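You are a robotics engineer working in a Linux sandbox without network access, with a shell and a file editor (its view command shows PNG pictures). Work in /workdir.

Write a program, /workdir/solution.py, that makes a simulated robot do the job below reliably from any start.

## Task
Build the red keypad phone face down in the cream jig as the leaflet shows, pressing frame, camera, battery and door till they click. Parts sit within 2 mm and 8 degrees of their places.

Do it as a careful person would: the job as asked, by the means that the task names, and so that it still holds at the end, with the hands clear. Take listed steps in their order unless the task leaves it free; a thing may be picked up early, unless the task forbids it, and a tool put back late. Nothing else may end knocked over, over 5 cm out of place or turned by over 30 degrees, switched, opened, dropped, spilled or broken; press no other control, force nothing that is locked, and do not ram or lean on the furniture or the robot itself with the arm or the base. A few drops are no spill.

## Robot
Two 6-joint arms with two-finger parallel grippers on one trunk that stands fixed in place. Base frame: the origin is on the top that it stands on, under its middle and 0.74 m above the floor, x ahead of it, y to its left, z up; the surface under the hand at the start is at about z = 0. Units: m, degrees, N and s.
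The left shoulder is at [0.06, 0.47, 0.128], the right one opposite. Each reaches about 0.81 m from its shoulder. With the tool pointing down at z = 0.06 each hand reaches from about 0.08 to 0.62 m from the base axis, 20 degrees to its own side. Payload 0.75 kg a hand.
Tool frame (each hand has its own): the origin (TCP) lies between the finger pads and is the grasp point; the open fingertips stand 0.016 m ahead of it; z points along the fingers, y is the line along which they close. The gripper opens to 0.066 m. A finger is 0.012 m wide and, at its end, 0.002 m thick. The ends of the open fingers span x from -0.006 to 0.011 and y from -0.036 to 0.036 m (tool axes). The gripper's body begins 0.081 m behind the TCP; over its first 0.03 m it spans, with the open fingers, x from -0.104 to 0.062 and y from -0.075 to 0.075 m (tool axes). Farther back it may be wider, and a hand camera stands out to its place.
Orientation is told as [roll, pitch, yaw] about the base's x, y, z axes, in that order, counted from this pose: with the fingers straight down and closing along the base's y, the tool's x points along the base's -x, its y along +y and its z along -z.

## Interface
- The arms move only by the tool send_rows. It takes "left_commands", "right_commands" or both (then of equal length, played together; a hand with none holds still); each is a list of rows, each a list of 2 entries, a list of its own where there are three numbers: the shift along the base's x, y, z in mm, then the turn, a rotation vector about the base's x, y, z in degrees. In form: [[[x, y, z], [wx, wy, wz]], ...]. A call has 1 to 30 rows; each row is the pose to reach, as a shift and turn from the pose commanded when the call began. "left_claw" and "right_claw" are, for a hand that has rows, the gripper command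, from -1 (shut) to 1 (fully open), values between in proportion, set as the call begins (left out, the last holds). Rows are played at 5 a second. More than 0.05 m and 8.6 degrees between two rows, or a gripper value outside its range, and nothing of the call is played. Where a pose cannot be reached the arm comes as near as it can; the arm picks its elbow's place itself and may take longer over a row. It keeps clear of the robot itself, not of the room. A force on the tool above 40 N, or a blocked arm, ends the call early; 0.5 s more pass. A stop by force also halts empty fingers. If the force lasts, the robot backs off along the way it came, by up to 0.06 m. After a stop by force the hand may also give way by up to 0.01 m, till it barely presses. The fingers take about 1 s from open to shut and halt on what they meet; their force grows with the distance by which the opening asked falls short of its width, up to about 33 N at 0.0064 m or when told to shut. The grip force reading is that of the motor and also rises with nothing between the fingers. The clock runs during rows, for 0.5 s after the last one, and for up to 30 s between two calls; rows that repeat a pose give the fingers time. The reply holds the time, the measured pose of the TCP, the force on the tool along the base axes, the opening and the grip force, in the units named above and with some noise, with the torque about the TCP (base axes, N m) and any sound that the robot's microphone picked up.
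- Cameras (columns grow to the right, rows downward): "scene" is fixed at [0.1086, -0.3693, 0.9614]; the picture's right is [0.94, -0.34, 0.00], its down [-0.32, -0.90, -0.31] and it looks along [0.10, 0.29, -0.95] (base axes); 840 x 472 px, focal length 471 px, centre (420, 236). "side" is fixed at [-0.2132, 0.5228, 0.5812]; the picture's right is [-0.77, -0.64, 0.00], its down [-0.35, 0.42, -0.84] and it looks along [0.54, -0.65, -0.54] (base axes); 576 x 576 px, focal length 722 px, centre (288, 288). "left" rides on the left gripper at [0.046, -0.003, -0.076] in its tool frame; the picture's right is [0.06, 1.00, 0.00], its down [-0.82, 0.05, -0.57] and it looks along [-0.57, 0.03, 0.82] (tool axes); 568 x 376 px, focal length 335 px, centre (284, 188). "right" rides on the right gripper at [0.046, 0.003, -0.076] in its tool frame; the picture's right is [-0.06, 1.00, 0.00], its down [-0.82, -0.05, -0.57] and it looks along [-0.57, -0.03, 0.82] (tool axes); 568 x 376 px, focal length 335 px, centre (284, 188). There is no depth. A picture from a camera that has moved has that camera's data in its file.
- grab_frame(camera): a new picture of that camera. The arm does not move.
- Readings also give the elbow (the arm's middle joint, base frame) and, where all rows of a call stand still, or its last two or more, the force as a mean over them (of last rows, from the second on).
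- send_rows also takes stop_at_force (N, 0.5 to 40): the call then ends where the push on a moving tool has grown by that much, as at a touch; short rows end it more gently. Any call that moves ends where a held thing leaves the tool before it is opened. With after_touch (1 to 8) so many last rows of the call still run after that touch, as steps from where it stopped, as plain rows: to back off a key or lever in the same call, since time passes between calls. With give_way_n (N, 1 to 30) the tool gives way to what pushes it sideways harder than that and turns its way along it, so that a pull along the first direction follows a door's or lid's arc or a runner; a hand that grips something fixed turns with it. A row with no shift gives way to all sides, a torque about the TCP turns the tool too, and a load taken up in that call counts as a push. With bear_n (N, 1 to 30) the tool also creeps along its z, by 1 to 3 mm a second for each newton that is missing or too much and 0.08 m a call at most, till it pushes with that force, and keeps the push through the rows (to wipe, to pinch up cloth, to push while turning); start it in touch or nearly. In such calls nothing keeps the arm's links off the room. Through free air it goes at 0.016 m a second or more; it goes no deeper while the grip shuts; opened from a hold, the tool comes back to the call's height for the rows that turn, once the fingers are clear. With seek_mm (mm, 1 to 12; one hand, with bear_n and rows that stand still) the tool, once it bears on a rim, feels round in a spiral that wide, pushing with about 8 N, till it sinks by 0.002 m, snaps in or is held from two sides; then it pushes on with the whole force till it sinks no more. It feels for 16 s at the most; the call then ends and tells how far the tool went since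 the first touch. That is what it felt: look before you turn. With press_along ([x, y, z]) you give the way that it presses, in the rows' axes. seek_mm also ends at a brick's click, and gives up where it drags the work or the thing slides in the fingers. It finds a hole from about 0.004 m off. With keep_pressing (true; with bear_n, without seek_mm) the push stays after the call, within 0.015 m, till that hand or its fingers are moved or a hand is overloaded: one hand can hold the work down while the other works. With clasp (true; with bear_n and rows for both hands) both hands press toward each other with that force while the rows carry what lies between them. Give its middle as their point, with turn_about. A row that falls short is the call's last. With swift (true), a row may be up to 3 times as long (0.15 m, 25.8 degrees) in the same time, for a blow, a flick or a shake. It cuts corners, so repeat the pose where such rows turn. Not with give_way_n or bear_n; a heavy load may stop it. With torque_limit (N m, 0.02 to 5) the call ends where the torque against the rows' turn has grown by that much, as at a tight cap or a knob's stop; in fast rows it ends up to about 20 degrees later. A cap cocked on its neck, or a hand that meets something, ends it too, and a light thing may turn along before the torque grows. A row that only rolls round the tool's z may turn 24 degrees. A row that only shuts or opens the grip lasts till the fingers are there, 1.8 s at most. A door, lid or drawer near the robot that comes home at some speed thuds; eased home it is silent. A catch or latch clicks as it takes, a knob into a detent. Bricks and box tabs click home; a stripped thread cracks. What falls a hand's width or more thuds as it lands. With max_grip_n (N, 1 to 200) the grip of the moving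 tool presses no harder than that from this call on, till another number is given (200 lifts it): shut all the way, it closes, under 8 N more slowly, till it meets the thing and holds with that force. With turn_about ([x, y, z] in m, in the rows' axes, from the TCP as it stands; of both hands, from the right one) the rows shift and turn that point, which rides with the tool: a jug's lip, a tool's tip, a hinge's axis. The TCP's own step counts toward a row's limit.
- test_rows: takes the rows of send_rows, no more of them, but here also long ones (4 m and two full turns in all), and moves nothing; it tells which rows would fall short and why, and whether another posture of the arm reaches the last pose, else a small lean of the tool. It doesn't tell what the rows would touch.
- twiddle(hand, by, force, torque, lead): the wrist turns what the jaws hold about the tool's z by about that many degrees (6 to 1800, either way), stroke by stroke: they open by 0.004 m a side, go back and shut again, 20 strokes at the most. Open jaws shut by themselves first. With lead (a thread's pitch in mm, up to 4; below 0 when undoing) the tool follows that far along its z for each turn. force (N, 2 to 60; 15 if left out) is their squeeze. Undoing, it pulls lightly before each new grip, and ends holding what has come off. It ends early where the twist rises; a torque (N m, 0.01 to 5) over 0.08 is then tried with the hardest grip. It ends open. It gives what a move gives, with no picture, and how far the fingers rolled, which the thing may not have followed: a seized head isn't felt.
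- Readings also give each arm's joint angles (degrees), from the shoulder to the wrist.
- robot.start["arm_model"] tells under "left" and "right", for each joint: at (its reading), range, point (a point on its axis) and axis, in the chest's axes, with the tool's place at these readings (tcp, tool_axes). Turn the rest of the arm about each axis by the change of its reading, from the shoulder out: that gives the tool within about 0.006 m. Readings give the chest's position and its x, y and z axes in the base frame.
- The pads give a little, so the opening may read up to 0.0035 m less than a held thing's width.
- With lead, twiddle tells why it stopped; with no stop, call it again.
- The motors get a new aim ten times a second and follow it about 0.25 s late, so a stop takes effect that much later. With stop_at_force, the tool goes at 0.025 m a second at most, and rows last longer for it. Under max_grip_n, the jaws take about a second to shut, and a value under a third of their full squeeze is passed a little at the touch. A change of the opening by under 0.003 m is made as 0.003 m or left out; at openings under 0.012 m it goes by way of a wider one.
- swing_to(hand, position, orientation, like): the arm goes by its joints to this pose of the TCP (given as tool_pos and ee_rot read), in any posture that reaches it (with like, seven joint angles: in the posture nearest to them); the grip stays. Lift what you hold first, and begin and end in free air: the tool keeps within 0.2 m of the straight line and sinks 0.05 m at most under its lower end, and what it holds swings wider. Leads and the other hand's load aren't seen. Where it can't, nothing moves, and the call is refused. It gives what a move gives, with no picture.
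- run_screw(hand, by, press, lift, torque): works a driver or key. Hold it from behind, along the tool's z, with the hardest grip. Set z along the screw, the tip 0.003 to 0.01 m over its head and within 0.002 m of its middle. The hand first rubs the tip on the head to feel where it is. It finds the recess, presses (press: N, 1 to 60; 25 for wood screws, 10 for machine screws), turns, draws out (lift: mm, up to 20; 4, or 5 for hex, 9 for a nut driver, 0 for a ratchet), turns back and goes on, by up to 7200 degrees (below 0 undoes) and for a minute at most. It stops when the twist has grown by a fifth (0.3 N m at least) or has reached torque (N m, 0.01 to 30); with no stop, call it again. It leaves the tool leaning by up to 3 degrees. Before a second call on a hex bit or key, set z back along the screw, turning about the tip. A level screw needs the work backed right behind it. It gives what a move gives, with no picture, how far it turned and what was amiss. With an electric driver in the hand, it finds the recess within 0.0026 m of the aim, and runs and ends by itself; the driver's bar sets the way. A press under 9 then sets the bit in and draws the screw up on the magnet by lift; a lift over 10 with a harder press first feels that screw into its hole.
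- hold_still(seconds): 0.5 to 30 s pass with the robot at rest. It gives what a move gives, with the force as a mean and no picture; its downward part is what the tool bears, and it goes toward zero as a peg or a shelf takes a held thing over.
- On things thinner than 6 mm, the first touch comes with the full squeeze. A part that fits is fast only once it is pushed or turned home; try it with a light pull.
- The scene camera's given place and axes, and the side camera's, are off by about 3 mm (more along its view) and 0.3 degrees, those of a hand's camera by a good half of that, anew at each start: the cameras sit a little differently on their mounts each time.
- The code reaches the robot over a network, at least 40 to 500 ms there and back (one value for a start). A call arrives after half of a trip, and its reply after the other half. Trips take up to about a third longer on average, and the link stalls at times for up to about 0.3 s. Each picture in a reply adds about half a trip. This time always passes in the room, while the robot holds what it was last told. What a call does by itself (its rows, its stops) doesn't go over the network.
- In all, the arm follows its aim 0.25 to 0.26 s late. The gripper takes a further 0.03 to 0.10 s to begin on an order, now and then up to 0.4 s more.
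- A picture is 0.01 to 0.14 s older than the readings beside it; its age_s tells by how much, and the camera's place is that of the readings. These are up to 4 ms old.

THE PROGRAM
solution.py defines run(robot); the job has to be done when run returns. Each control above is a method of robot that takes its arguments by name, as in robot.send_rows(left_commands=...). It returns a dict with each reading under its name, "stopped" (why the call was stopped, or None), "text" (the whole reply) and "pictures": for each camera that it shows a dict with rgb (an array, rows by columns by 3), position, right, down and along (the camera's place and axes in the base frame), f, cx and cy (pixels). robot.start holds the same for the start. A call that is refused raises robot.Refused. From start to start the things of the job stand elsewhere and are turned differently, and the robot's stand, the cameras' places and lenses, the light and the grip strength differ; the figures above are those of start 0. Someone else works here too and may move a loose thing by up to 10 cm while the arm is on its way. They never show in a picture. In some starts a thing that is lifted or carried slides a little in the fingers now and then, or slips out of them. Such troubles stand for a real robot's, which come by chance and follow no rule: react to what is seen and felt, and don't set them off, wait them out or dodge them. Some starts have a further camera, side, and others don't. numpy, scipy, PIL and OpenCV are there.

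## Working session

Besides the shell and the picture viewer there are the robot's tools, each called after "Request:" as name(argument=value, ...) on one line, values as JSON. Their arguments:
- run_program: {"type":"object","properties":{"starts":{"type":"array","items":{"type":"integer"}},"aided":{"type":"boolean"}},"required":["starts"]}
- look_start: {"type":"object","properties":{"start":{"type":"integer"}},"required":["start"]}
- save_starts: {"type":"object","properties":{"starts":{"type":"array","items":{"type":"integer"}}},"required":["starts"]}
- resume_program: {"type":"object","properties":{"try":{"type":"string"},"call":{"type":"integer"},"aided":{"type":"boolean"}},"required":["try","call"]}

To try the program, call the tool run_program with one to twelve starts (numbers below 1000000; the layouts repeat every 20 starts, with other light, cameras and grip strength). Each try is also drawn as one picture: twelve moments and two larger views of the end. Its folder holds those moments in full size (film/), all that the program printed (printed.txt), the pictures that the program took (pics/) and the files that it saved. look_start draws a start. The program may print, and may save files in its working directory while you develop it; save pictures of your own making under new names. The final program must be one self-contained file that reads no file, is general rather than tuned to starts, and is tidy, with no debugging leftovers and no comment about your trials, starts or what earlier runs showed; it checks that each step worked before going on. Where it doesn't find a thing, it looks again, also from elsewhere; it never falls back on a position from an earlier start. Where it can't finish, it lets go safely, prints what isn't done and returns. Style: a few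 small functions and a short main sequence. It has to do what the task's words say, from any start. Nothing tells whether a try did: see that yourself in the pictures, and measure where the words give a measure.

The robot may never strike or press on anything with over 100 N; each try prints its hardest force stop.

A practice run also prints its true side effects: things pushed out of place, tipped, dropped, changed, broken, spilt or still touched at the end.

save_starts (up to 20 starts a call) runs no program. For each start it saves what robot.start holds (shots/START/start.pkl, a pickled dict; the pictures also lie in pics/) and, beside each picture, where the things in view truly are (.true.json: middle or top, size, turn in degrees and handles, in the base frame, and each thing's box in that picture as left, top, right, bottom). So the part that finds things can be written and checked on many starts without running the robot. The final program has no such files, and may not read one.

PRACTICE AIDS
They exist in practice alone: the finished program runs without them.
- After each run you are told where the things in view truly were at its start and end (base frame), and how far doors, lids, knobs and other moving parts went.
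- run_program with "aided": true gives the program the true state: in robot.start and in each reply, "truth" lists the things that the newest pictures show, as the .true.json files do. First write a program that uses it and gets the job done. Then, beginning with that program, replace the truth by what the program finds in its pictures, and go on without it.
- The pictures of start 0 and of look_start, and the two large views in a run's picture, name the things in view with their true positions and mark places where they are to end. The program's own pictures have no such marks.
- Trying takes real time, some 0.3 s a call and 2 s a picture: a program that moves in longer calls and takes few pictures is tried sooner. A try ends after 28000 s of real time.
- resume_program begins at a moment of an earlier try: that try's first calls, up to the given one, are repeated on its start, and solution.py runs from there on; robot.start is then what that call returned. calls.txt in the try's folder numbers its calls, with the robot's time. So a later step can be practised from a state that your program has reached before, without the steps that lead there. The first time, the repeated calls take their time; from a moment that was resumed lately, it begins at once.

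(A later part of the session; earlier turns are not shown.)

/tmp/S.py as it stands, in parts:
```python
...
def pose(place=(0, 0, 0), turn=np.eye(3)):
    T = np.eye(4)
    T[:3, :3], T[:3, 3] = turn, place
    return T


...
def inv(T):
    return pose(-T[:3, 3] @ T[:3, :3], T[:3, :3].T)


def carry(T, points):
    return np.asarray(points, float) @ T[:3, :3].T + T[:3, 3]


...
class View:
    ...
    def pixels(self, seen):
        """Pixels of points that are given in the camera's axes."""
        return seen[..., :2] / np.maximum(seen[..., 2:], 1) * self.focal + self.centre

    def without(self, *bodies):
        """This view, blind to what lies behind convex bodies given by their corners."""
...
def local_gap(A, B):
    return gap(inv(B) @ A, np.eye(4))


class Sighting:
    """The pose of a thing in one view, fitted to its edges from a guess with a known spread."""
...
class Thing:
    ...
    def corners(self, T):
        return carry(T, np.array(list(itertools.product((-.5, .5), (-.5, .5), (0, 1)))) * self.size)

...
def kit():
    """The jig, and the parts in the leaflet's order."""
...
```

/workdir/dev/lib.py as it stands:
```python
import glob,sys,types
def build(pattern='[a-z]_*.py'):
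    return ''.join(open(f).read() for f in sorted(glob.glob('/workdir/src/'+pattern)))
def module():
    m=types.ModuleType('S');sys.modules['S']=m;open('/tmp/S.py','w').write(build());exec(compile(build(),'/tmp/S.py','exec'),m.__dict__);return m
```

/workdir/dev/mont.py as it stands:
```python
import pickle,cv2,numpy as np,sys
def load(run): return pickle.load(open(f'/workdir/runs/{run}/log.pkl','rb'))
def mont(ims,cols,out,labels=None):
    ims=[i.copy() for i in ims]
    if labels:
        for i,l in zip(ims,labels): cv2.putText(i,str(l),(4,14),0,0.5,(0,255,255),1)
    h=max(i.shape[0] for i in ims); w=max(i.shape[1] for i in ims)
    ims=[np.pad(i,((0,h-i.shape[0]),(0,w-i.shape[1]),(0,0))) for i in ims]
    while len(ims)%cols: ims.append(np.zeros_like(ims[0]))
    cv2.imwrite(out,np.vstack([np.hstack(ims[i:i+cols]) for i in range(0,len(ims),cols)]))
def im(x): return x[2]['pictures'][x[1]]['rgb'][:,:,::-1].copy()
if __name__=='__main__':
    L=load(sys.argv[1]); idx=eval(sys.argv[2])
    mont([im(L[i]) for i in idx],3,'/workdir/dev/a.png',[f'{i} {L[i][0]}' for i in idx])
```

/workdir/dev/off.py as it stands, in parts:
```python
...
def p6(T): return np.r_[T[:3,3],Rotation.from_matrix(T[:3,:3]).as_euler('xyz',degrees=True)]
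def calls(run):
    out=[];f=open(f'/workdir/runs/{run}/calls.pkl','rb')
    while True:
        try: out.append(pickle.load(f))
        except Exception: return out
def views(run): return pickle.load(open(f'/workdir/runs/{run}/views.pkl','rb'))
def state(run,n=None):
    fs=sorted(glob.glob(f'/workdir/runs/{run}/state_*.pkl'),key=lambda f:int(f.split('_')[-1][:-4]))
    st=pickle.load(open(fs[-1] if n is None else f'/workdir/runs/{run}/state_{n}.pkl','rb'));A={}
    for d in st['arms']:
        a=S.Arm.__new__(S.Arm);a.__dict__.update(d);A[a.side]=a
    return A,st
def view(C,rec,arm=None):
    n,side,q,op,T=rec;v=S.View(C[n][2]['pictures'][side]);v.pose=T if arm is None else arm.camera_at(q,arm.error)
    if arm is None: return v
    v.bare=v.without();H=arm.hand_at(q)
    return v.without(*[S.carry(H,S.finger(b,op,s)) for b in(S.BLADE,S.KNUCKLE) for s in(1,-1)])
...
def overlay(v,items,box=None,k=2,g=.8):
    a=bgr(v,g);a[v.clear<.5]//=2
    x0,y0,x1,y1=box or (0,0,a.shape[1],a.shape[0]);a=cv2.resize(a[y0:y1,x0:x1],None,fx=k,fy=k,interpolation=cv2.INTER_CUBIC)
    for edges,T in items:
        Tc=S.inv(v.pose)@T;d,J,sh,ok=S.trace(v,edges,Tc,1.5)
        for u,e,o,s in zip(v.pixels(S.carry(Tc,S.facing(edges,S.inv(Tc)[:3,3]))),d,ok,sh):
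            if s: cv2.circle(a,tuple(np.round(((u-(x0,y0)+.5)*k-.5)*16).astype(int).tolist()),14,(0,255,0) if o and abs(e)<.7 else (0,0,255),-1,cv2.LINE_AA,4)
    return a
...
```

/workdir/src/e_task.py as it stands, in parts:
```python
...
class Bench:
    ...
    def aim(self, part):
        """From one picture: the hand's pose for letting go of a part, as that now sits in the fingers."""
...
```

Request:
run_program(starts=[3,8,9,12,16,18], aided=true)

```text
start 3: the program ran to its end; ended at 703 s after 415 calls; force stops 0; side effects: none; picture: runs/039_start3/film.png
truly, at the start (base frame, m): front housing middle [0.122, 0.035, 0.02], turned -68.0 degrees; rubber keymat middle [0.18, 0.098, 0.018], turned -68.0 degrees; display module middle [0.209, 0.028, 0.018], turned -68.0 degrees; earpiece middle [0.159, -0.267, 0.018], turned -97.0 degrees; microphone middle [0.154, -0.317, 0.018], turned -97.0 degrees; keypad circuit board middle [0.269, 0.094, 0.017], turned -68.0 degrees; loudspeaker middle [0.233, -0.276, 0.018], turned -97.0 degrees; vibration motor middle [0.227, -0.33, 0.018], turned -97.0 degrees; sim card middle [0.221, -0.38, 0.016], turned -97.0 degrees; middle frame middle [0.103, -0.123, 0.005], turned 133.0 degrees; camera module middle [0.148, -0.366, 0.019], turned -97.0 degrees; keypad battery middle [0.305, -0.334, 0.019], turned -97.0 degrees; battery door middle [0.436, -0.049, 0.004], turned -118.0 degrees; top cap middle [0.455, 0.51, 0.013], turned -90.0 degrees; bottom cap middle [0.365, 0.51, 0.005], turned -90.0 degrees; charging board middle [0.396, 0.36, 0.021], turned -90.0 degrees
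truly, at the end (base frame, m): front housing middle [0.26, -0.09, 0.016], turned -90.0 degrees; rubber keymat middle [0.26, -0.069, 0.015], turned -90.0 degrees; display module middle [0.26, -0.113, 0.015], turned -90.0 degrees; earpiece middle [0.26, -0.14, 0.015], turned -90.0 degrees; microphone middle [0.26, -0.042, 0.015], turned -89.0 degrees; keypad circuit board middle [0.26, -0.091, 0.018], turned -90.0 degrees; loudspeaker middle [0.233, -0.276, 0.018], turned -97.0 degrees; vibration motor middle [0.227, -0.33, 0.018], turned -97.0 degrees; sim card middle [0.221, -0.38, 0.016], turned -97.0 degrees; middle frame middle [0.26, -0.09, 0.02], turned -90.0 degrees; camera module middle [0.148, -0.366, 0.019], turned -97.0 degrees; keypad battery middle [0.305, -0.334, 0.019], turned -97.0 degrees; battery door middle [0.436, -0.049, 0.004], turned -118.0 degrees; spring plate middle [0.24, 0.36, 0.018], turned -90.0 degrees; copper contact plate middle [0.318, 0.36, 0.021], turned -90.0 degrees; small parts rest middle [0.235, -0.326, 0.008], turned -97.0 degrees

start 8: the program ran to its end; ended at 724 s after 479 calls; force stops 0; side effects: none; picture: runs/039_start8/film.png
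truly, at the start (base frame, m): front housing middle [0.233, 0.127, 0.02], turned -91.0 degrees; rubber keymat middle [0.312, 0.163, 0.018], turned -91.0 degrees; display module middle [0.31, 0.087, 0.018], turned -91.0 degrees; earpiece middle [0.162, -0.256, 0.018], turned -100.0 degrees; keypad circuit board middle [0.391, 0.124, 0.017], turned -91.0 degrees; loudspeaker middle [0.235, -0.268, 0.018], turned -100.0 degrees; vibration motor middle [0.226, -0.322, 0.018], turned -100.0 degrees; sim card middle [0.217, -0.372, 0.016], turned -100.0 degrees; middle frame middle [0.348, -0.065, 0.005], turned 99.0 degrees; camera module middle [0.145, -0.354, 0.019], turned -100.0 degrees; keypad battery middle [0.303, -0.33, 0.019], turned -100.0 degrees; battery door middle [0.091, -0.108, 0.004], turned -65.0 degrees; housing parts rest middle [0.313, 0.126, 0.008], turned -91.0 degrees; keypad phone leaflet middle [0.559, 0.013, 0.133], turned -91.0 degrees; small parts rest middle [0.234, -0.319, 0.008], turned -100.0 degrees; torch module middle [0.29, 0.265, 0.014], turned -90.0 degrees
truly, at the end (base frame, m): front housing middle [0.26, -0.09, 0.016], turned -90.0 degrees; rubber keymat middle [0.26, -0.068, 0.015], turned -90.0 degrees; display module middle [0.259, -0.112, 0.015], turned -90.0 degrees; earpiece middle [0.259, -0.139, 0.015], turned -90.0 degrees; keypad circuit board middle [0.259, -0.091, 0.018], turned -90.0 degrees; loudspeaker middle [0.235, -0.268, 0.018], turned -100.0 degrees; vibration motor middle [0.226, -0.322, 0.018], turned -100.0 degrees; sim card middle [0.217, -0.372, 0.016], turned -100.0 degrees; middle frame middle [0.26, -0.09, 0.02], turned -90.0 degrees; camera module middle [0.145, -0.354, 0.019], turned -100.0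 degrees; keypad battery middle [0.303, -0.33, 0.019], turned -100.0 degrees; battery door middle [0.091, -0.108, 0.004], turned -65.0 degrees; spring plate middle [0.24, 0.36, 0.018], turned -90.0 degrees; copper contact plate middle [0.318, 0.36, 0.021], turned -90.0 degrees; small parts rest middle [0.234, -0.319, 0.008], turned -100.0 degrees; circuit parts rest middle [0.318, 0.325, 0.008], turned -90.0 degrees

start 9: the program ran to its end; ended at 879 s after 524 calls; force stops 0; side effects: none; picture: runs/039_start9/film.png
truly, at the start (base frame, m): front housing middle [0.231, 0.213, 0.02], turned -81.0 degrees; rubber keymat middle [0.302, 0.262, 0.018], turned -81.0 degrees; display module middle [0.314, 0.187, 0.018], turned -81.0 degrees; earpiece middle [0.104, -0.19, 0.018], turned -57.0 degrees; microphone middle [0.132, -0.231, 0.018], turned -57.0 degrees; keypad circuit board middle [0.387, 0.239, 0.017], turned -81.0 degrees; loudspeaker middle [0.166, -0.149, 0.018], turned -57.0 degrees; vibration motor middle [0.196, -0.195, 0.018], turned -57.0 degrees; sim card middle [0.224, -0.236, 0.016], turned -57.0 degrees; middle frame middle [0.358, 0.038, 0.005], turned -76.0 degrees; camera module middle [0.159, -0.273, 0.019], turned -57.0 degrees; keypad battery middle [0.258, -0.147, 0.019], turned -57.0 degrees; battery door middle [0.435, 0.01, 0.004], turned -90.0 degrees; housing parts rest middle [0.31, 0.226, 0.008], turned -81.0 degrees; small parts rest middle [0.2, -0.186, 0.008], turned -57.0 degrees; keypad phone leaflet middle [0.58, -0.059, 0.133], turned -92.0 degrees
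truly, at the end (base frame, m): front housing middle [0.26, 0.01, 0.016], turned -90.0 degrees; rubber keymat middle [0.26, 0.032, 0.015], turned -90.0 degrees; display module middle [0.26, -0.012, 0.015], turned -90.0 degrees; earpiece middle [0.26, -0.039, 0.015], turned -90.0 degrees; microphone middle [0.26, 0.059, 0.015], turned -88.0 degrees; keypad circuit board middle [0.26, 0.01, 0.018], turned -90.0 degrees; loudspeaker middle [0.251, 0.051, 0.024], turned -94.0 degrees; vibration motor middle [0.272, 0.051, 0.023], turned -94.0 degrees; sim card middle [0.26, 0.01, 0.022], turned -89.0 degrees; middle frame middle [0.26, 0.01, 0.02], turned -90.0 degrees; camera module middle [0.26, -0.032, 0.024], turned -90.0 degrees; keypad battery middle [0.26, 0.01, 0.025], turned -90.0 degrees; battery door middle [0.26, 0.01, 0.025], turned -90.0 degrees; charge indicator middle [0.235, 0.365, 0.014], turned -90.0 degrees; torch module middle [0.29, 0.365, 0.014], turned -90.0 degrees; spring plate middle [0.24, 0.46, 0.018], turned -90.0 degrees

start 12: the program ran to its end; ended at 1237 s after 684 calls; force stops 0; side effects: none; picture: runs/039_start12/film.png
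truly, at the start (base frame, m): front housing middle [0.179, 0.114, 0.02], turned -92.0 degrees; rubber keymat middle [0.258, 0.148, 0.018], turned -92.0 degrees; display module middle [0.256, 0.072, 0.018], turned -92.0 degrees; earpiece middle [0.201, -0.206, 0.018], turned -113.0 degrees; keypad circuit board middle [0.337, 0.108, 0.017], turned -92.0 degrees; loudspeaker middle [0.27, -0.234, 0.018], turned -113.0 degrees; vibration motor middle [0.249, -0.285, 0.018], turned -113.0 degrees; sim card middle [0.23, -0.331, 0.016], turned -113.0 degrees; middle frame middle [0.306, -0.081, 0.005], turned -97.0 degrees; camera module middle [0.163, -0.298, 0.019], turned -113.0 degrees; keypad battery middle [0.323, -0.31, 0.019], turned -113.0 degrees; battery door middle [0.378, -0.086, 0.004], turned -88.0 degrees; housing parts rest middle [0.259, 0.111, 0.008], turned -92.0 degrees; small parts rest middle [0.258, -0.283, 0.008], turned -113.0 degrees; keypad phone leaflet middle [0.542, -0.166, 0.133], turned -91.0 degrees; button cap middle [0.29, 0.265, 0.015], turned -90.0 degrees
truly, at the end (base frame, m): front housing middle [0.194, -0.084, 0.018], turned -105.0 degrees; rubber keymat middle [0.2, -0.062, 0.017], turned -105.0 degrees; display module middle [0.189, -0.105, 0.018], turned -105.0 degrees; earpiece middle [0.182, -0.131, 0.018], turned -105.0 degrees; keypad circuit board middle [0.194, -0.084, 0.021], turned -105.0 degrees; loudspeaker middle [0.44, -0.129, 0.002], turned 77.0 degrees; vibration motor middle [0.3, -0.071, 0.002], turned -163.0 degrees; sim card middle [0.296, -0.096, 0.0], turned -71.0 degrees; middle frame middle [0.195, -0.084, 0.023], turned -105.0 degrees; camera module middle [0.184, -0.125, 0.027], turned -104.0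 degrees; keypad battery middle [0.264, -0.123, 0.003], turned -87.0 degrees; battery door middle [0.378, -0.086, 0.004], turned -88.0 degrees; copper contact plate middle [0.268, 0.36, 0.021], turned -90.0 degrees; spring plate middle [0.19, 0.36, 0.018], turned -90.0 degrees; circuit parts rest middle [0.268, 0.325, 0.008], turned -90.0 degrees; charging board middle [0.346, 0.36, 0.021], turned -90.0 degrees

start 16: the program ran to its end; ended at 1039 s after 574 calls; force stops 0; side effects: none; picture: runs/039_start16/film.png
truly, at the start (base frame, m): front housing middle [0.249, 0.158, 0.02], turned -98.0 degrees; rubber keymat middle [0.331, 0.183, 0.018], turned -98.0 degrees; display module middle [0.32, 0.108, 0.018], turned -98.0 degrees; earpiece middle [0.292, -0.183, 0.018], turned -123.0 degrees; microphone middle [0.264, -0.225, 0.018], turned -123.0 degrees; keypad circuit board middle [0.405, 0.135, 0.017], turned -98.0 degrees; loudspeaker middle [0.354, -0.224, 0.018], turned -123.0 degrees; vibration motor middle [0.323, -0.27, 0.018], turned -123.0 degrees; sim card middle [0.296, -0.312, 0.016], turned -123.0 degrees; middle frame middle [0.357, -0.02, 0.005], turned -99.0 degrees; camera module middle [0.237, -0.267, 0.019], turned -123.0 degrees; keypad battery middle [0.392, -0.308, 0.019], turned -123.0 degrees; battery door middle [0.451, -0.035, 0.004], turned 72.0 degrees; housing parts rest middle [0.328, 0.147, 0.008], turned -98.0 degrees; button cap middle [0.34, 0.315, 0.015], turned -90.0 degrees; port cover middle [0.395, 0.315, 0.02], turned -90.0 degrees
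truly, at the end (base frame, m): front housing middle [0.26, -0.04, 0.016], turned -90.0 degrees; rubber keymat middle [0.259, -0.019, 0.015], turned -90.0 degrees; display module middle [0.259, -0.063, 0.015], turned -90.0 degrees; earpiece middle [0.259, -0.09, 0.015], turned -90.0 degrees; microphone middle [0.259, 0.008, 0.015], turned -90.0 degrees; keypad circuit board middle [0.259, -0.041, 0.018], turned -90.0 degrees; loudspeaker middle [0.25, 0.001, 0.024], turned -91.0 degrees; vibration motor middle [0.271, 0.001, 0.023], turned -87.0 degrees; sim card middle [0.259, -0.04, 0.022], turned -90.0 degrees; middle frame middle [0.26, -0.04, 0.02], turned -90.0 degrees; camera module middle [0.26, -0.082, 0.024], turned -90.0 degrees; keypad battery middle [0.26, -0.04, 0.025], turned -90.0 degrees; battery door middle [0.26, -0.04, 0.025], turned -90.0 degrees; spring plate middle [0.24, 0.41, 0.018], turned -90.0 degrees; copper contact plate middle [0.318, 0.41, 0.021], turned -90.0 degrees; charge indicator middle [0.235, 0.315, 0.014], turned -90.0 degrees

start 18: the program ran to its end; ended at 915 s after 554 calls; force stops 0; side effects: none; picture: runs/039_start18/film.png
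truly, at the start (base frame, m): front housing middle [0.277, 0.087, 0.02], turned -94.0 degrees; rubber keymat middle [0.357, 0.118, 0.018], turned -94.0 degrees; display module middle [0.352, 0.043, 0.018], turned -94.0 degrees; keypad circuit board middle [0.435, 0.076, 0.017], turned -94.0 degrees; loudspeaker middle [0.328, -0.236, 0.018], turned -93.0 degrees; sim card middle [0.321, -0.341, 0.016], turned -93.0 degrees; middle frame middle [0.104, -0.097, 0.005], turned 148.0 degrees; keypad battery middle [0.403, -0.29, 0.019], turned -93.0 degrees; battery door middle [0.411, -0.127, 0.004], turned -109.0 degrees; housing parts rest middle [0.357, 0.081, 0.008], turned -94.0 degrees; small parts rest middle [0.333, -0.286, 0.008], turned -93.0 degrees; keypad phone leaflet middle [0.621, -0.026, 0.133], turned -92.0 degrees; port cover middle [0.395, 0.265, 0.02], turned -90.0 degrees; button cap middle [0.34, 0.265, 0.015], turned -90.0 degrees; torch module middle [0.29, 0.265, 0.014], turned -90.0 degrees; charge indicator middle [0.235, 0.265, 0.014], turned -90.0 degrees
truly, at the end (base frame, m): front housing middle [0.26, -0.09, 0.016], turned -90.0 degrees; display module middle [0.26, -0.112, 0.015], turned -90.0 degrees; keypad circuit board middle [0.26, -0.09, 0.018], turned -90.0 degrees; loudspeaker middle [0.251, -0.049, 0.024], turned -90.0 degrees; vibration motor middle [0.272, -0.049, 0.023], turned -84.0 degrees; sim card middle [0.259, -0.09, 0.022], turned -90.0 degrees; middle frame middle [0.26, -0.09, 0.02], turned -90.0 degrees; camera module middle [0.26, -0.132, 0.024], turned -90.0 degrees; keypad battery middle [0.26, -0.09, 0.025], turned -89.0 degrees; battery door middle [0.26, -0.09, 0.025], turned -90.0 degrees; spring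 plate middle [0.24, 0.36, 0.018], turned -90.0 degrees; copper contact plate middle [0.318, 0.36, 0.021], turned -90.0 degrees; circuit parts rest middle [0.318, 0.325, 0.008], turned -90.0 degrees; charge indicator middle [0.235, 0.265, 0.014], turned -90.0 degrees; torch module middle [0.29, 0.265, 0.014], turned -90.0 degrees; charging board middle [0.396, 0.36, 0.021], turned -90.0 degrees
```

```bash
cd /workdir; cat > dev/lg.sh <<'EOF'
#!/bin/bash
# lg.sh RUN [from-pattern] [lines]
grep -v "rec #" /workdir/runs/$1/printed.txt | cut -c1-${W:-200} | sed 's/ *$//' | grep -A${3:-40} -m1 "${2:-survey}"
EOF
chmod +x dev/lg.sh; dev/lg.sh 039_start3 "FIT.*frame" 14; dev/lg.sh 039_start8 "FIT.*frame" 12; for s in 3 8 9 12 16 18; do echo "== $s"; grep "Setback\|drag\|False\|Stopped\|built\|^calls\|^survey" runs/039_start$s/printed.txt | cut -c1-120 | sed 's/ *$//' | uniq -c | head -14; done
```

```text
FIT #343 t574 middle frame
   tri 0.95 [ 140.46 -369.14   15.17    1.74    0.18  -96.68]
 located #347 camera right [ 140.46 -369.14   15.17  -96.68] true [ 148. -366.   16.   22.  -97.    0.]
Setback with the camera: the arm does not follow
   ! #353 send_rows stopped in row 7 (right hand): the arm was blocked (arm near the robot's body); the commanded pose is now the measured one ["stopped in row 7 (right hand): the arm was blocked (arm
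Setback with the camera: stopped in row 7 (right hand): the arm was blocked (arm near the robot's body); the commanded pose is now the measured one
   tri 0.91 [ 140.72 -369.45   15.64    0.22   -0.29  -96.91]
 located #359 camera right [ 140.72 -369.45   15.64  -96.91] true [ 148. -366.   16.   22.  -97.    0.]
Setback with the camera: the arm does not follow
   ! #365 send_rows stopped in row 11 (right hand): the arm was blocked (arm near the robot's body); the commanded pose is now the measured one ["stopped in row 11 (right hand): the arm was blocked (a
Setback with the camera: stopped in row 11 (right hand): the arm was blocked (arm near the robot's body); the commanded pose is now the measured one
   tri 0.97 [ 140.5  -369.12   15.89    0.22   -0.13  -97.25]
 located #371 camera right [ 140.5  -369.12   15.89  -97.25] true [ 148. -366.   16.   22.  -97.    0.]
Setback with the camera: the arm does not follow
   ! #377 send_rows stopped in row 10 (right hand): the arm was blocked (arm near the robot's body); the commanded pose is now the measured one ["stopped in row 10 (right hand): the arm was blocked (a
FIT #407 t608 middle frame
   tri 0.75 [ 143.42 -354.13   16.38    0.99    0.17  -99.77]
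 located #411 camera right [ 143.42 -354.13   16.38  -99.77] true [ 145. -354.   16.   22. -100.    0.]
Setback with the camera: the arm does not follow
   ! #417 send_rows stopped in row 7 (right hand): the arm was blocked (arm near the robot's body); the commanded pose is now the measured one ["stopped in row 7 (right hand): the arm was blocked (arm
Setback with the camera: stopped in row 7 (right hand): the arm was blocked (arm near the robot's body); the commanded pose is now the measured one
   tri 1.00 [ 143.29 -354.32   16.42    0.31   -0.2   -99.72]
 located #423 camera right [ 143.29 -354.32   16.42  -99.72] true [ 145. -354.   16.   22. -100.    0.]
Setback with the camera: the arm does not follow
   ! #429 send_rows stopped in row 10 (right hand): the arm was blocked (arm near the robot's body); the commanded pose is now the measured one ["stopped in row 10 (right hand): the arm was blocked (a
Setback with the camera: stopped in row 10 (right hand): the arm was blocked (arm near the robot's body); the commanded pose is now the measured one
   tri 0.98 [ 143.21 -354.29   16.4     0.29    0.36  -99.88]
 located #435 camera right [ 143.21 -354.29   16.4   -99.88] true [ 145. -354.   16.   22. -100.    0.]
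== 3
      1 survey []
      1 Setback with the middle frame: stopped in row 16 (right hand): the held thing left the tool; the commanded pose is now t
      1 Setback with the camera: the arm does not follow
      1 Setback with the camera: stopped in row 7 (right hand): the arm was blocked (arm near the robot's body); the commanded p
      1 Setback with the camera: the arm does not follow
      1 Setback with the camera: stopped in row 11 (right hand): the arm was blocked (arm near the robot's body); the commanded
      1 Setback with the camera: the arm does not follow
      1 Setback with the camera: stopped in row 10 (right hand): the arm was blocked (arm near the robot's body); the commanded
      1 Setback with the camera: the arm does not follow
      1 Setback with the camera: stopped in row 11 (right hand): the arm was blocked (arm near the robot's body); the commanded
      1 Setback with the camera: the arm does not follow
      1 Setback with the camera: stopped in row 11 (right hand): the arm was blocked (arm near the robot's body); the commanded
      1 Setback with the camera: the arm does not follow
      1 Setback with the camera: stopped in row 11 (right hand): the arm was blocked (arm near the robot's body); the commanded
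== 8
      1 survey []
      1 Setback with the display: the fingers missed it
      1    settle False 12 calls [-0.3  -0.16  0.48  0.08  0.29 -0.17]
      1    drag [-0.07 -0.95] (0.1 -0.1 -0.0) (0.1 -0.1 -0.0) (0.1 -0.1 -0.0) (-0.1 -0.3 -0.0) (-0.1 -0.3 -0.1) (-0.1 -0.4 -0.0)
      1    drag [-0.02 -0.93] (0.1 -0.2 -0.0) (0.1 -0.8 0.2) (0.2 -1.0 0.2) (0.3 -1.2 0.2) (0.3 -1.4 0.3) (0.4 -1.4 0.3) (0.7 -1
      1 Setback with the camera: the arm does not follow
      1 Setback with the camera: stopped in row 7 (right hand): the arm was blocked (arm near the robot's body); the commanded p
      1 Setback with the camera: the arm does not follow
      1 Setback with the camera: stopped in row 10 (right hand): the arm was blocked (arm near the robot's body); the commanded
      1 Setback with the camera: the arm does not follow
      1 Setback with the camera: stopped in row 7 (right hand): the arm was blocked (arm near the robot's body); the commanded p
      1 Setback with the camera: the arm does not follow
      1 Setback with the camera: stopped in row 10 (right hand): the arm was blocked (arm near the robot's body); the commanded
      1 Setback with the camera: the arm does not follow
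== 9
      1 survey []
      1    drag [-0.17 -1.38] (-0.0 -0.2 0.0) (0.1 -1.0 0.5) (0.1 -0.9 0.5) (0.1 -1.0 0.5) (0.1 -1.0 0.5) (0.1 -1.0 0.5) (0.1 -1
      1 The phone is built.
      1 calls 524 sim 878.9 real 1040 cpu 33 fitted 13
== 12
      1 survey []
      1    settle False 12 calls [-0.22 -0.24  0.17 -0.08  0.15  0.07]
      1    drag [ 0.27 -0.97] (0.2 0.1 -0.1) (-0.1 -0.7 0.2) (0.0 -0.9 0.2) (0.0 -0.9 0.2) (0.0 -1.0 0.2) (0.0 -1.0 0.2) (2.2 -4
      1 Setback with the battery: stopped in row 10 (right hand): the held thing left the tool; the commanded pose is now the me
      1 Setback with the battery: the arm does not follow
      1    settle False 8 calls [ 0.27 -3.06  5.   -0.35 -0.09 -0.3 ]
      1 Setback with the battery: stopped in row 5 (right hand): the held thing left the tool; the commanded pose is now the mea
      1    settle False 8 calls [ 0.44 -2.13  4.21 -0.17 -0.26  0.03]
      1 Setback with the battery: stopped in row 5 (right hand): the held thing left the tool; the commanded pose is now the mea
      1 Setback with the battery: the arm does not follow
      1    settle False 24 calls [-2.25  3.33  8.02  0.35  0.16  0.26]
      1 Setback with the battery: the fingers missed it
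      6 Setback with the battery: the arm does not follow
      1 Stopped: the battery does not go in.  Not fitted: battery, battery door.
== 16
      1 survey []
      1    settle False 12 calls [ 0.01  0.52  0.65 -0.12  0.19 -0.07]
      1    settle False 12 calls [-0.04  0.14  0.83 -0.08  0.12 -0.18]
      1    settle False 12 calls [ 0.3  -0.59 -0.11 -0.07 -0.05  0.32]
      1    drag [ 0.1  -2.75] (-0.1 -0.2 -0.1) (-0.3 -0.8 -0.1) (-0.1 -1.1 -0.1) (-0.1 -1.3 -0.0) (0.0 -1.3 -0.0) (0.0 -1.3 -0.0
      1 The phone is built.
      1 calls 574 sim 1039.2 real 1182 cpu 38 fitted 13
== 18
      1 survey []
      1    settle False 12 calls [-0.08  0.87  0.5  -0.09 -0.08 -0.21]
      1    drag [-0.12 -2.11] (0.1 0.1 -0.2) (-0.0 -1.0 0.1) (-0.0 -1.0 0.1) (0.1 -1.0 0.1) (0.1 -1.1 0.2) (0.1 -1.2 0.2) (0.2 -
      1 The phone is built.
      1 calls 554 sim 914.5 real 1088 cpu 34 fitted 13
```

```bash
cd /workdir; dev/lg.sh 039_start12 "FIT.*SIM" 30; dev/lg.sh 039_start3 "FIT.*board" 12;  dev/lg.sh 039_start8 "FIT.*housing" 10
```

```text
FIT #443 t716 SIM card
   tri 0.94 [ 323.61 -311.43   16.61   -0.17   -0.16 -112.42]
 located #447 battery right [ 323.61 -311.43   16.61 -112.42] true [ 323. -310.   16.   21. -113.    0.]
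   settle True 6 calls [-0.17 -0.2  -0.    0.14  0.04 -0.05]
 picked #455 width 33.3 force 11.9 hold [  0.53  -0.     0.51   0.     0.11 180.  ]
   ! #456 send_rows stopped in row 10 (right hand): the held thing left the tool; the commanded pose is now the measured one ['stopped in row 10 (right hand): the held thing left the tool; the command
Setback with the battery: stopped in row 10 (right hand): the held thing left the tool; the commanded pose is now the measured one
   tri 0.44 [204.98 -83.71  16.98  -1.9   -0.57  90.39]
   tri 0.35 [ 206.63  -87.4    24.69 -117.13  -11.81  -96.03]
   tri 0.66 [216.49 -78.77   2.9    4.07   1.1   89.91]
 located #471 battery right [216.49 -78.77   2.9   89.91] true [ 261. -124.    0.   19.  -80.   19.]
Setback with the battery: the arm does not follow
   tri 0.49 [214.79 -83.48  10.73   1.23   1.96  89.24]
   tri 0.45 [216.14 -80.35   3.84   5.31  -0.11  90.32]
   tri 0.34 [ 209.26  -90.61   21.87 -124.73  -15.16  -97.39]
   tri 0.00 [216.64 -80.58   5.48   5.39   0.24  90.07]
   tri 0.34 [ 209.14  -86.4    19.95 -124.56   -8.19  -99.25]
   tri 0.40 [209.12 -85.67   8.4    4.34   3.92  90.84]
   tri 0.37 [ 263.92 -125.49    3.17  -16.63    2.68  -80.65]
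   tri 0.28 [212.63 -91.02   6.95 101.34 -41.64 -41.22]
   tri 0.59 [218.07 -80.06  13.69  -0.83   0.48  90.22]
 located #517 battery right [218.07 -80.06  13.69  90.22] true [ 261. -124.    0.   19.  -80.   19.]
   settle False 8 calls [ 0.27 -3.06  5.   -0.35 -0.09 -0.3 ]
   ! #527 send_rows stopped in row 5 (right hand): the held thing left the tool; the commanded pose is now the measured one ['stopped in row 5 (right hand): the held thing left the tool; the commanded
Setback with the battery: stopped in row 5 (right hand): the held thing left the tool; the commanded pose is now the measured one
   tri 0.47 [209.42 -82.9   23.07  -4.48  -1.58  91.  ]
   tri 0.53 [217.7  -86.07  14.6    1.88  -2.03 -90.49]
 located #538 battery right [217.7  -86.07  14.6  -90.49] true [ 261. -124.    0.   19.  -80.   19.]
   settle False 8 calls [ 0.44 -2.13  4.21 -0.17 -0.26  0.03]
   ! #548 send_rows stopped in row 5 (right hand): the held thing left the tool; the commanded pose is now the measured one ['stopped in row 5 (right hand): the held thing left the tool; the commanded
Setback with the battery: stopped in row 5 (right hand): the held thing left the tool; the commanded pose is now the measured one
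FIT #292 t487 circuit board
   tri 1.00 [  96.48 -126.05    0.2     0.34   -0.43  132.32]
 located #296 middle frame right [  96.48 -126.05    0.2   132.32] true [ 103. -123.    0.    9.  133.    0.]
   settle True 3 calls [-0.02 -0.19  0.26 -0.   -0.2  -0.27]
 picked #301 width 47.1 force 14.0 hold [  0.61   0.    -2.15   0.    -0.07 180.  ]
   ! #302 send_rows stopped in row 16 (right hand): the held thing left the tool; the commanded pose is now the measured one ['stopped in row 16 (right hand): the held thing left the tool; the command
Setback with the middle frame: stopped in row 16 (right hand): the held thing left the tool; the commanded pose is now the measured one
   tri 0.83 [ 188.13  -95.59   10.      9.2     5.95 -124.96]
 located #309 middle frame right [ 188.13  -95.59   10.   -124.96] true [ 193.  -92.    0.   28. -125.   11.]
   settle True 5 calls [ 0.52  0.13 -0.26  0.19 -0.11 -0.26]
 picked #316 width 47.1 force 15.2 hold [ -0.02   0.    -1.8    0.     0.05 180.  ]
   aim #318 0.98 hold [ -0.25  -0.05  -1.98  -0.3   -0.31 179.85] on seat [ 1.52  2.18 12.25 -0.51 -0.48 -0.36] base [ 0.15 -0.37 -0.  ] true [262. -92.  28.  37. -90.   1.]
   settle True 4 calls [-0.19 -0.19 -0.8  -0.    0.19  0.08]
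FIT #82 t137 front housing
   tri 0.81 [309.39  86.82  16.79  -1.5   -1.13 -90.9 ]
 located #86 display right [309.39  86.82  16.79 -90.9 ] true [310.  87.  16.  19. -91.   0.]
   settle True 6 calls [-0.54  0.01 -0.33  0.03  0.46  0.02]
Setback with the display: the fingers missed it
   tri 0.77 [312.31  89.94  16.48  -0.9   -1.3  -93.23]
 located #101 display right [312.31  89.94  16.48 -93.23] true [313.  90.  16.  19. -93.   0.]
   settle True 11 calls [-0.49  0.12 -0.29  0.06  0.29  0.16]
 picked #114 width 33.5 force 8.3 hold [ -0.2    0.    -0.09   0.   -14.85 180.  ]
   aim #116 0.99 hold [  -0.79   -0.03    0.29    0.03  -14.47 -179.98] on seat [ 1.94  0.53 15.42  0.14  0.39 -0.31] base [ 0.5   0.1  -0.26] true [ 261. -114.   28.   32.  -91.    0.]
   settle True 2 calls [ 1.01 -0.21  1.07  0.22 -0.04  0.09]
```

```bash
cd /workdir; for s in 8 9 12 16 18; do echo "== $s"; grep -v "rec #\|settle" runs/039_start$s/printed.txt | grep -B2 -A3 "drag" | cut -c1-215 | sed 's/ *$//' | grep -v "^--\|FIT" | cut -c1-200; done
```

```text
== 8
   aim #283 0.78 hold [ 1.34  0.1  -0.35 -0.08 14.28  0.37] on seat [-0.02  0.17  4.35 -0.36 -0.03 -0.08] base [ 0.42 -0.18 -0.04] true [260. -90.  22.  25. -90.   0.]
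 inspect #288 miss 0.95 0.88 0.88 [-0.95  0.05  0.06] true [260. -90.  17.  20. -90.   0.]
   drag [-0.07 -0.95] (0.1 -0.1 -0.0) (0.1 -0.1 -0.0) (0.1 -0.1 -0.0) (-0.1 -0.3 -0.0) (-0.1 -0.3 -0.1) (-0.1 -0.4 -0.0) (-0.1 -0.3 -0.1) (-0.3 -1.6 0.1) (-0.3 -1.6 -0.1) (-0.3 -1.6 -0.1) (-0.5 -2.0 0
 press #307 height -0.25 F 3
 inspect #309 miss 0.29 0.86 0.86 [-0.03 -0.28 -0.01] true [259. -91.  17.  20. -90.   0.]
 press #318 height -0.51 F 3
   aim #380 0.96 hold [  0.01  -0.    -1.74  -0.27  -1.83 179.81] on seat [ 0.33 -0.22  5.17  0.05 -0.4   0.13] base [ 0.44 -0.31  0.02] true [259. -91.  20.  30. -90.   0.]
 inspect #384 miss 0.93 0.97 0.97 [-0.93  0.02  0.11] true [260. -89.  17.  26. -90.   0.]
   drag [-0.02 -0.93] (0.1 -0.2 -0.0) (0.1 -0.8 0.2) (0.2 -1.0 0.2) (0.3 -1.2 0.2) (0.3 -1.4 0.3) (0.4 -1.4 0.3) (0.7 -1.7 0.1) (0.8 -1.7 0.1) (0.8 -1.7 0.2) (0.8 -3.2 0.2)
   ! #403 send_rows None ['heard: snap']
 press #405 height -0.81 F 24
 inspect #407 miss 0.31 0.98 0.98 [ 0.16 -0.11  0.2 ] true [260. -90.  16.  25. -90.   0.]
== 9
   aim #172 0.94 hold [ -0.73  -0.03  -0.42  -0.    -6.09 180.  ] on seat [-0.39  0.14  3.39  0.1   0.05 -0.05] base [-0.5  -0.39 -0.01] true [260.  60.  16.  19. -90.   0.]
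 inspect #177 miss 1.38 0.68 0.71 [-1.38  0.17  0.85] true [260.  60.  13.  19. -90.  16.]
   drag [-0.17 -1.38] (-0.0 -0.2 0.0) (0.1 -1.0 0.5) (0.1 -0.9 0.5) (0.1 -1.0 0.5) (0.1 -1.0 0.5) (0.1 -1.0 0.5) (0.1 -1.0 0.5) (0.1 -3.3 -1.5)
 press #192 height -0.06 F 3
 inspect #194 miss 0.57 0.61 0.71 [ 0.57  0.04 -7.24] true [260.  58.  13.  16. -90.   0.]
 press #202 height -0.02 F 3
== 12
   aim #189 0.81 hold [ -0.66  -0.06   1.11  -0.02  -0.03 180.  ] on seat [-0.17  0.03  3.46  0.05  0.16  0.17] base [-0.6  -0.27  0.03] true [210. -40.  17.  20. -90.   0.]
 inspect #193 miss 0.97 0.79 0.79 [-0.97 -0.27  0.31] true [209. -40.  13.  18. -90.  15.]
   drag [ 0.27 -0.97] (0.2 0.1 -0.1) (-0.1 -0.7 0.2) (0.0 -0.9 0.2) (0.0 -0.9 0.2) (0.0 -1.0 0.2) (0.0 -1.0 0.2) (2.2 -4.2 -1.5)
 press #208 height -0.44 F 3
 inspect #210 miss 0.44 0.75 0.71 [0.44 0.24 0.78] true [210. -42.  13.  16. -90.   0.]
 press #217 height -0.50 F 3
== 16
   aim #542 0.91 hold [  0.57  -0.03  -3.86  -0.52  11.14 179.99] on seat [ 0.16  0.03  5.21 -0.24  0.21 -0.02] base [ 0.68 -0.3  -0.06] true [260. -42.  26.  35. -90.   1.]
 inspect #547 miss 2.75 0.87 0.92 [-2.75 -0.14 -0.  ] true [260. -40.  23.  31. -90.   0.]
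   drag [ 0.1  -2.75] (-0.1 -0.2 -0.1) (-0.3 -0.8 -0.1) (-0.1 -1.1 -0.1) (-0.1 -1.3 -0.0) (0.0 -1.3 -0.0) (0.0 -1.3 -0.0) (0.1 -1.5 -0.0) (0.6 -2.9 -0.1) (0.8 -3.0 -0.1) (0.8 -3.0 -0.1) (1.0 -4.2 0.1)
   ! #568 send_rows None ['heard: snap']
 press #570 height 0.14 F 16
 inspect #572 miss 0.99 0.87 0.87 [ 0.99 -0.09 -0.07] true [260. -40.  21.  29. -90.   0.]
== 18
   aim #526 0.87 hold [ -0.6   -0.04  -3.09   0.13 -14.83 179.84] on seat [-0.2  -0.31  4.59 -0.2  -0.17  0.09] base [ 0.72 -0.41  0.  ] true [259. -92.  25.  34. -90.   1.]
 inspect #531 miss 2.11 0.92 0.92 [-2.11  0.12  0.09] true [260. -90.  23.  31. -90.   0.]
   drag [-0.12 -2.11] (0.1 0.1 -0.2) (-0.0 -1.0 0.1) (-0.0 -1.0 0.1) (0.1 -1.0 0.1) (0.1 -1.1 0.2) (0.1 -1.2 0.2) (0.2 -1.2 0.2) (0.2 -1.2 0.2) (0.6 -2.3 0.1) (0.7 -3.2 0.1)
   ! #548 send_rows None ['heard: snap']
 press #550 height 0.04 F 12
 inspect #552 miss 1.82 0.87 0.92 [-1.82  0.26 -0.1 ] true [260. -90.  21.  29. -90.   0.]
```

```bash
cd /workdir/dev; cat > r2.py <<'EOF'
import re,glob,sys,collections,numpy as np
np.set_printoptions(precision=2,suppress=True,linewidth=200)
D=collections.defaultdict(list)
for f in sorted(sum((glob.glob(f'/workdir/runs/{p}*/printed.txt') for p in sys.argv[1:]),[])):
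    part=aim=None
    for l in open(f):
        v=[np.array(x.split(),float) for x in re.findall(r'\[([-\d. e+]+)\]',l)]
        if l.startswith(' located'): part=re.match(r' located #\d+ (.*?) (left|right)',l).group(1); loc=v; aim=None
        if l.startswith('   aim'): aim=v
        if l.startswith(' inspect') and aim is not None:
            D[part].append((f.split('/')[3],aim[0][[0,2,4]],aim[1][:3],v[0],v[1][-1] if len(v)>1 else 0,loc[0][2]-loc[1][2] if len(loc)>1 else np.nan)); aim=None
for p,R in D.items():
    a=np.array([r[2] for r in R]);o=np.array([r[3] for r in R])
    print('%-16s n%d'%(p,len(R)),'x',' '.join('%5.2f'%x for x in o[:,0]),'| y',' '.join('%5.2f'%x for x in o[:,1]))
for r in D['microphone']: print(r[0],'hold',r[1],'aim',r[2],'insp',r[3],'tilt',r[4],'dz %.2f'%r[5])
EOF
python r2.py 030 039
```

```text
front housing    n10 x  0.06 -0.27 -0.06  0.10 -0.09  0.12 -0.12 -0.20 -0.01  0.03 | y -0.02  0.23  0.30  0.06  0.18 -0.04  0.03 -0.15  0.11  0.11
display          n10 x -0.28  0.52  0.23 -0.60 -0.26  0.62 -0.21 -0.20 -0.34  0.38 | y -0.06 -0.14 -0.01  0.31 -0.20  0.02 -0.05 -0.20 -0.02  0.15
keymat           n10 x  0.18  0.45  0.13  0.37 -0.04  0.24 -0.11  0.11  0.42 -0.05 | y -0.26  0.15 -0.08 -0.01  0.10  0.25 -0.03 -0.17  0.13 -0.30
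microphone       n11 x -0.03  0.19 -0.51 -1.04  0.14 -0.97  0.08 -0.10 -0.01 -0.10 -1.38 | y  0.32  0.03 -1.02 -0.84  0.15 -0.27  0.38 -0.03 -0.00  0.09  0.17
earpiece         n9 x  1.42 -0.13 -0.07 -0.23  0.40  0.23  0.26  0.29 -0.02 | y -0.17 -0.05  0.09 -0.13  0.32 -0.16  0.07 -0.22 -0.12
circuit board    n8 x -0.67  0.05 -0.34 -0.43 -0.74  0.25 -0.95 -0.57 | y -0.01 -0.04 -0.06 -0.01 -0.17 -0.19  0.05 -0.06
middle frame     n8 x -0.59  0.10  0.22 -0.38 -0.26 -0.07 -0.93  0.01 | y -0.05  0.02 -0.11  0.00  0.03  0.15  0.02 -0.05
camera           n5 x -0.34 -0.09 -0.12  0.40 -0.02 | y -0.08 -0.04  0.13 -0.18  0.18
vibration motor  n5 x  0.18 -0.03  0.19 -0.08 -0.34 | y  0.31  0.12 -0.23 -0.39  0.31
loudspeaker      n5 x  0.46 -0.35 -0.21 -0.19 -0.09 | y  0.28 -0.10 -0.25 -0.32 -0.28
SIM card         n5 x -0.18  0.11 -0.43 -0.28 -0.39 | y -0.24 -0.33  0.17  0.33  0.05
battery          n4 x -0.26 -0.28 -0.24 -0.31 | y -0.07  0.08 -0.02 -0.13
battery door     n11 x -2.36 -2.58 -2.10  1.32 -2.45 -2.03 -2.15  0.27 -2.75 -2.11  0.42 | y -0.00  0.10 -0.04  0.02 -0.17 -0.07 -0.12  0.47 -0.14  0.12  0.30
030_start4 hold [ 2.15  0.38 -8.02] aim [-0.25  0.33  4.94] insp [-0.03  0.32 -1.5 ] tilt 0.0 dz -0.05
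030_start6 hold [ 1.07  0.87 13.  ] aim [-0.03 -0.    4.42] insp [ 0.19  0.03 -1.09] tilt 0.0 dz 0.59
030_start7 hold [-0.21 -0.1  -9.97] aim [ 0.24 -0.17  4.31] insp [-0.51 -1.02  2.16] tilt 14.0 dz 1.02
030_start7 hold [-0.05 -2.35  0.24] aim [-0.22  0.36  1.51] insp [-1.04 -0.84 -4.24] tilt 4.0 dz 1.12
030_start8 hold [ 0.55 -0.1   6.61] aim [-0.08  0.24  3.95] insp [ 0.14  0.15 -1.63] tilt 0.0 dz 0.77
039_start12 hold [-0.66  1.11 -0.03] aim [-0.17  0.03  3.46] insp [-0.97 -0.27  0.31] tilt 15.0 dz 0.38
039_start16 hold [-1.15  0.56  0.21] aim [ 0.26 -0.09  3.37] insp [ 0.08  0.38 -0.48] tilt 0.0 dz 0.20
039_start18 hold [0.07 1.13 0.09] aim [ 0.27 -0.18  4.75] insp [-0.1  -0.03 -1.07] tilt 0.0 dz 0.41
039_start3 hold [-0.04  0.73  0.02] aim [0.05 0.2  3.61] insp [-0.01 -0.    0.91] tilt 0.0 dz 0.36
039_start8 hold [-0.8   0.82 -0.06] aim [-0.33  0.14  3.47] insp [-0.1   0.09 -0.42] tilt 8.0 dz -0.28
039_start9 hold [-0.73 -0.42 -6.09] aim [-0.39  0.14  3.39] insp [-1.38  0.17  0.85] tilt 16.0 dz 0.76
```

```bash
cd /workdir/dev; cat q15.py; for s in 12 9 8 16 18 3; do ./lg.sh 039_start$s "located.*micro" 9 | grep "located\|picked\|aim" | cut -c1-170; done
```

```text
from off import *
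import sys,re
# in-hand views: fit with the pick's hold as guess, show overlay
ims=[];labs=[]
jig,parts=S.kit();P={p.name:p for p in parts}
for run in sys.argv[2:]:
    C=calls(run);A,st=state(run);V={r[0]:r for r in views(run)};name=None
    for l in open(f'/workdir/runs/{run}/printed.txt'):
        m=re.match(r' located #(\d+) (.*) (left|right) ',l)
        if m: name=m[2]
        m=re.match(r' picked #.* hold \[(.*?)\]',l)
        if m: h=np.array(m[1].split(),float);held=S.pose(h[:3],Rotation.from_euler('xyz',h[3:],degrees=True).as_matrix());k=0
        m=re.match(r'   aim #(\d+)',l)
        if m and name in sys.argv[1].split(',') and k<2:
            k+=1;rec=V[int(m[1])];arm=A[rec[1]];v=view(C,rec,arm);H=arm.hand_at(rec[2]);p=P[name]
            s=S.Sighting(v,p.marks,H@held,(1.5,.15,.3,.4,.3,.4),(6,4,3,2,1.5,1.5))
            c=v.pixels(S.carry(S.inv(v.pose)@s.pose,(0,0,2))).astype(int);w=int(p.size[1]*2+14)
            ims.append(overlay(v,[(p.marks,s.pose)],(c[0]-w,c[1]-w,c[0]+w,c[1]+w),240/(2*w),.55));labs.append('%s %s %.2f'%(run[-1],m[1],s.score))
            print(run,m[1],name,'%.2f'%s.score,S.local_gap(s.pose,H@held))
mont([cv2.resize(i,(240,240)) for i in ims],6,'a.png',labs)
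 located #175 microphone right [ 183.33 -252.94   16.38 -112.6 ] true [ 182. -252.   16.   19. -113.    0.]
 picked #180 width 6.9 force 22.6 hold [ -0.84   0.     1.07   0.    -0.04 180.  ]
   aim #182 0.81 hold [ -0.65  -0.02   1.09  -0.01  -0.03 180.  ] on seat [-0.68 -1.8  12.41 -0.08 -0.04  0.03] base [-0.6  -0.27  0.03] true [208. -40.  26.  29. -90.   
   aim #189 0.81 hold [ -0.66  -0.06   1.11  -0.02  -0.03 180.  ] on seat [-0.17  0.03  3.46  0.05  0.16  0.17] base [-0.6  -0.27  0.03] true [210. -40.  17.  20. -90.   
 located #156 microphone right [ 138.19 -232.27   16.76  -56.01] true [ 132. -231.   16.   19.  -57.    0.]
 picked #161 width 7.0 force 22.9 hold [ -0.46   0.    -0.48   0.    -6.11 180.  ]
   aim #163 0.94 hold [ -0.7   -0.02  -0.44  -0.01  -6.1  180.  ] on seat [ 1.35 -0.39 11.09 -0.08 -0.29  0.26] base [-0.49 -0.39 -0.03] true [259.  59.  24.  27. -90.   
   aim #168 0.88 hold [ -0.74  -0.04  -0.43  -0.01  -6.1  180.  ] on seat [ 0.48 -0.15  3.03  0.01 -0.19 -0.01] base [-0.5  -0.4  -0.04] true [259.  59.  16.  19. -90.   
   aim #172 0.94 hold [ -0.73  -0.03  -0.42  -0.    -6.09 180.  ] on seat [-0.39  0.14  3.39  0.1   0.05 -0.05] base [-0.5  -0.39 -0.01] true [260.  60.  16.  19. -90.   
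 located #184 microphone right [ 151.67 -305.11   15.72 -100.16] true [ 154. -305.   16.   19. -100.    0.]
 picked #190 width 7.0 force 16.3 hold [ -1.02  -0.     0.77   0.    -0.07 180.  ]
   aim #192 0.88 hold [ -0.79  -0.03   0.8   -0.02  -0.06 180.  ] on seat [-0.79  0.57 12.59  0.06 -0.08  0.16] base [-0.46 -0.31  0.06] true [260. -40.  26.  29. -90.   
   aim #202 0.88 hold [ -0.8   -0.03   0.82  -0.02  -0.06 180.  ] on seat [-0.33  0.14  3.47  0.27  0.22 -0.03] base [-0.46 -0.31  0.06] true [260. -41.  17.  20. -90.   
 located #157 microphone right [ 259.29 -226.44   16.2  -124.13] true [ 264. -225.   16.   19. -123.    0.]
 picked #164 width 7.2 force 19.4 hold [ -0.84   0.     0.51   0.     0.19 180.  ]
   aim #166 0.88 hold [ -1.18  -0.02   0.52   0.     0.2  180.  ] on seat [ 1.53 -0.85 11.98  0.07 -0.26  0.12] base [-0.5  -0.07 -0.05] true [259.   8.  25.  29. -93.   
   aim #175 0.88 hold [  -1.15   -0.05    0.56    0.      0.21 -180.  ] on seat [ 0.26 -0.09  3.37  0.1  -0.1   0.32] base [-0.5  -0.07 -0.05] true [260.   9.  17.  20. -
 located #181 microphone right [ 252.6  -277.97   16.41  -93.33] true [ 251. -281.   16.   19.  -93.    0.]
 picked #185 width 7.0 force 23.1 hold [  0.16  -0.     1.1    0.     0.08 180.  ]
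   aim #187 0.75 hold [  0.06   0.     1.12  -0.     0.09 180.  ] on seat [ 0.14 -2.48 12.45 -0.01 -0.08 -0.06] base [-0.54 -0.37  0.02] true [257. -40.  25.  28. -90.   
   aim #194 0.75 hold [  0.07  -0.     1.13  -0.01   0.09 180.  ] on seat [ 0.27 -0.18  4.75  0.02 -0.27  0.16] base [-0.54 -0.37  0.02] true [259. -41.  18.  21. -90.   
 located #160 microphone right [ 146.49 -319.62   16.36  -96.79] true [ 154. -317.   16.   19.  -97.    0.]
 picked #170 width 7.0 force 20.0 hold [  0.27   0.     0.78   0.     0.02 180.  ]
   aim #172 0.81 hold [ -0.05  -0.04   0.77  -0.01   0.02 180.  ] on seat [ 2.08 -2.79  8.65 -0.25 -0.32 -0.16] base [ 0.31 -0.41 -0.04] true [257. -43.  21.  25. -90.   
   aim #179 0.81 hold [ -0.04  -0.05   0.75  -0.01   0.02 180.  ] on seat [ 0.26 -0.4   3.76 -0.1  -0.13 -0.08] base [ 0.31 -0.24 -0.01] true [259. -41.  16.  20. -90.   
   aim #182 0.81 hold [  -0.05   -0.06    0.74   -0.01    0.02 -180.  ] on seat [ 0.26  0.43  3.68 -0.06 -0.06 -0.19] base [ 0.31 -0.2   0.08] true [260. -41.  16.  20. -
```

```bash
cd /workdir/dev; cat > r3.py <<'EOF'
from off import *
import sys,re
jig,parts=S.kit();P={p.name:p for p in parts};ims=[];labs=[]
for run,n in [a.split(':') for a in sys.argv[2:]]:
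    n=int(n);C=calls(run);V={r[0]:r for r in views(run)}
    sts=sorted(int(f.split('_')[-1][:-4]) for f in glob.glob(f'/workdir/runs/{run}/state_*.pkl'))
    A,st=state(run,max(s for s in sts if s<n));rec=V[n];arm=A[rec[1]];v=view(C,rec,arm)
    for t,(T,B) in zip([jig]+parts,st['things']): t.built=B
    built=[p for p in parts if p.built is not None];part=P[sys.argv[1]];base=part.base
    J=S.Sighting(v.without(*(p.corners(arm.jig@p.built) for p in built)),jig.edges,arm.jig,(.7,.7,.4,.2,.2,.25),(6,4,3,2,1.5,1.5))
    v2=v.without(*(p.corners(J.pose@p.built) for p in built if p.base is base))
    s=S.Sighting(v2,base.edges,J.pose@base.built,(.3,.3,.15,.02,.02,.3))
    print(run,n,'jig %.2f %.2f'%(J.score,J.shown),S.local_gap(J.pose,arm.jig),'base %.2f %.2f'%(s.score,s.shown),p6(base.built)[[0,1,5]],S.local_gap(s.pose,J.pose)[:3])
    c=v.pixels(S.carry(S.inv(v.pose)@s.pose@part.seat,(0,0,2))).astype(int)
    ims.append(overlay(v2,[(base.edges,s.pose),(jig.edges,J.pose)],(c[0]-125,max(0,c[1]-75),c[0]+125,max(0,c[1]-75)+130),3,.6));labs.append('%s %d'%(run,n))
mont(ims,2,'a.png',labs)
EOF
python r3.py microphone 039_start12:182 039_start12:189 039_start9:163 039_start9:172 039_start3:172 039_start16:166
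```

```text
039_start12 182 jig 1.00 0.19 [-0.16  0.12 -0.02 -0.    0.01  0.  ] base 0.85 0.10 [-0.6  -0.27  0.03] [-0.53 -0.37  0.04]
039_start12 189 jig 1.00 0.18 [ 0.04  0.3   0.01  0.01 -0.07 -0.01] base 0.89 0.10 [-0.6  -0.27  0.03] [-0.57 -0.41  0.07]
039_start9 163 jig 1.00 0.21 [ 0.01  0.3   0.05  0.01 -0.01  0.01] base 0.88 0.11 [-0.47 -0.32  0.02] [-0.49 -0.39 -0.  ]
039_start9 172 jig 1.00 0.20 [-0.03  0.31 -0.23  0.   -0.02 -0.02] base 0.96 0.11 [-0.47 -0.32  0.02] [-0.54 -0.38 -0.01]
039_start3 172 jig 1.00 0.20 [-0.11  0.07  0.24  0.01  0.04  0.02] base 1.00 0.11 [ 0.34 -0.39 -0.03] [ 0.19 -0.41 -0.07]
039_start16 166 jig 1.00 0.19 [-0.22  0.19  0.22  0.01  0.08 -0.03] base 0.96 0.11 [-0.5  -0.07 -0.05] [-0.52 -0.09 -0.09]
```

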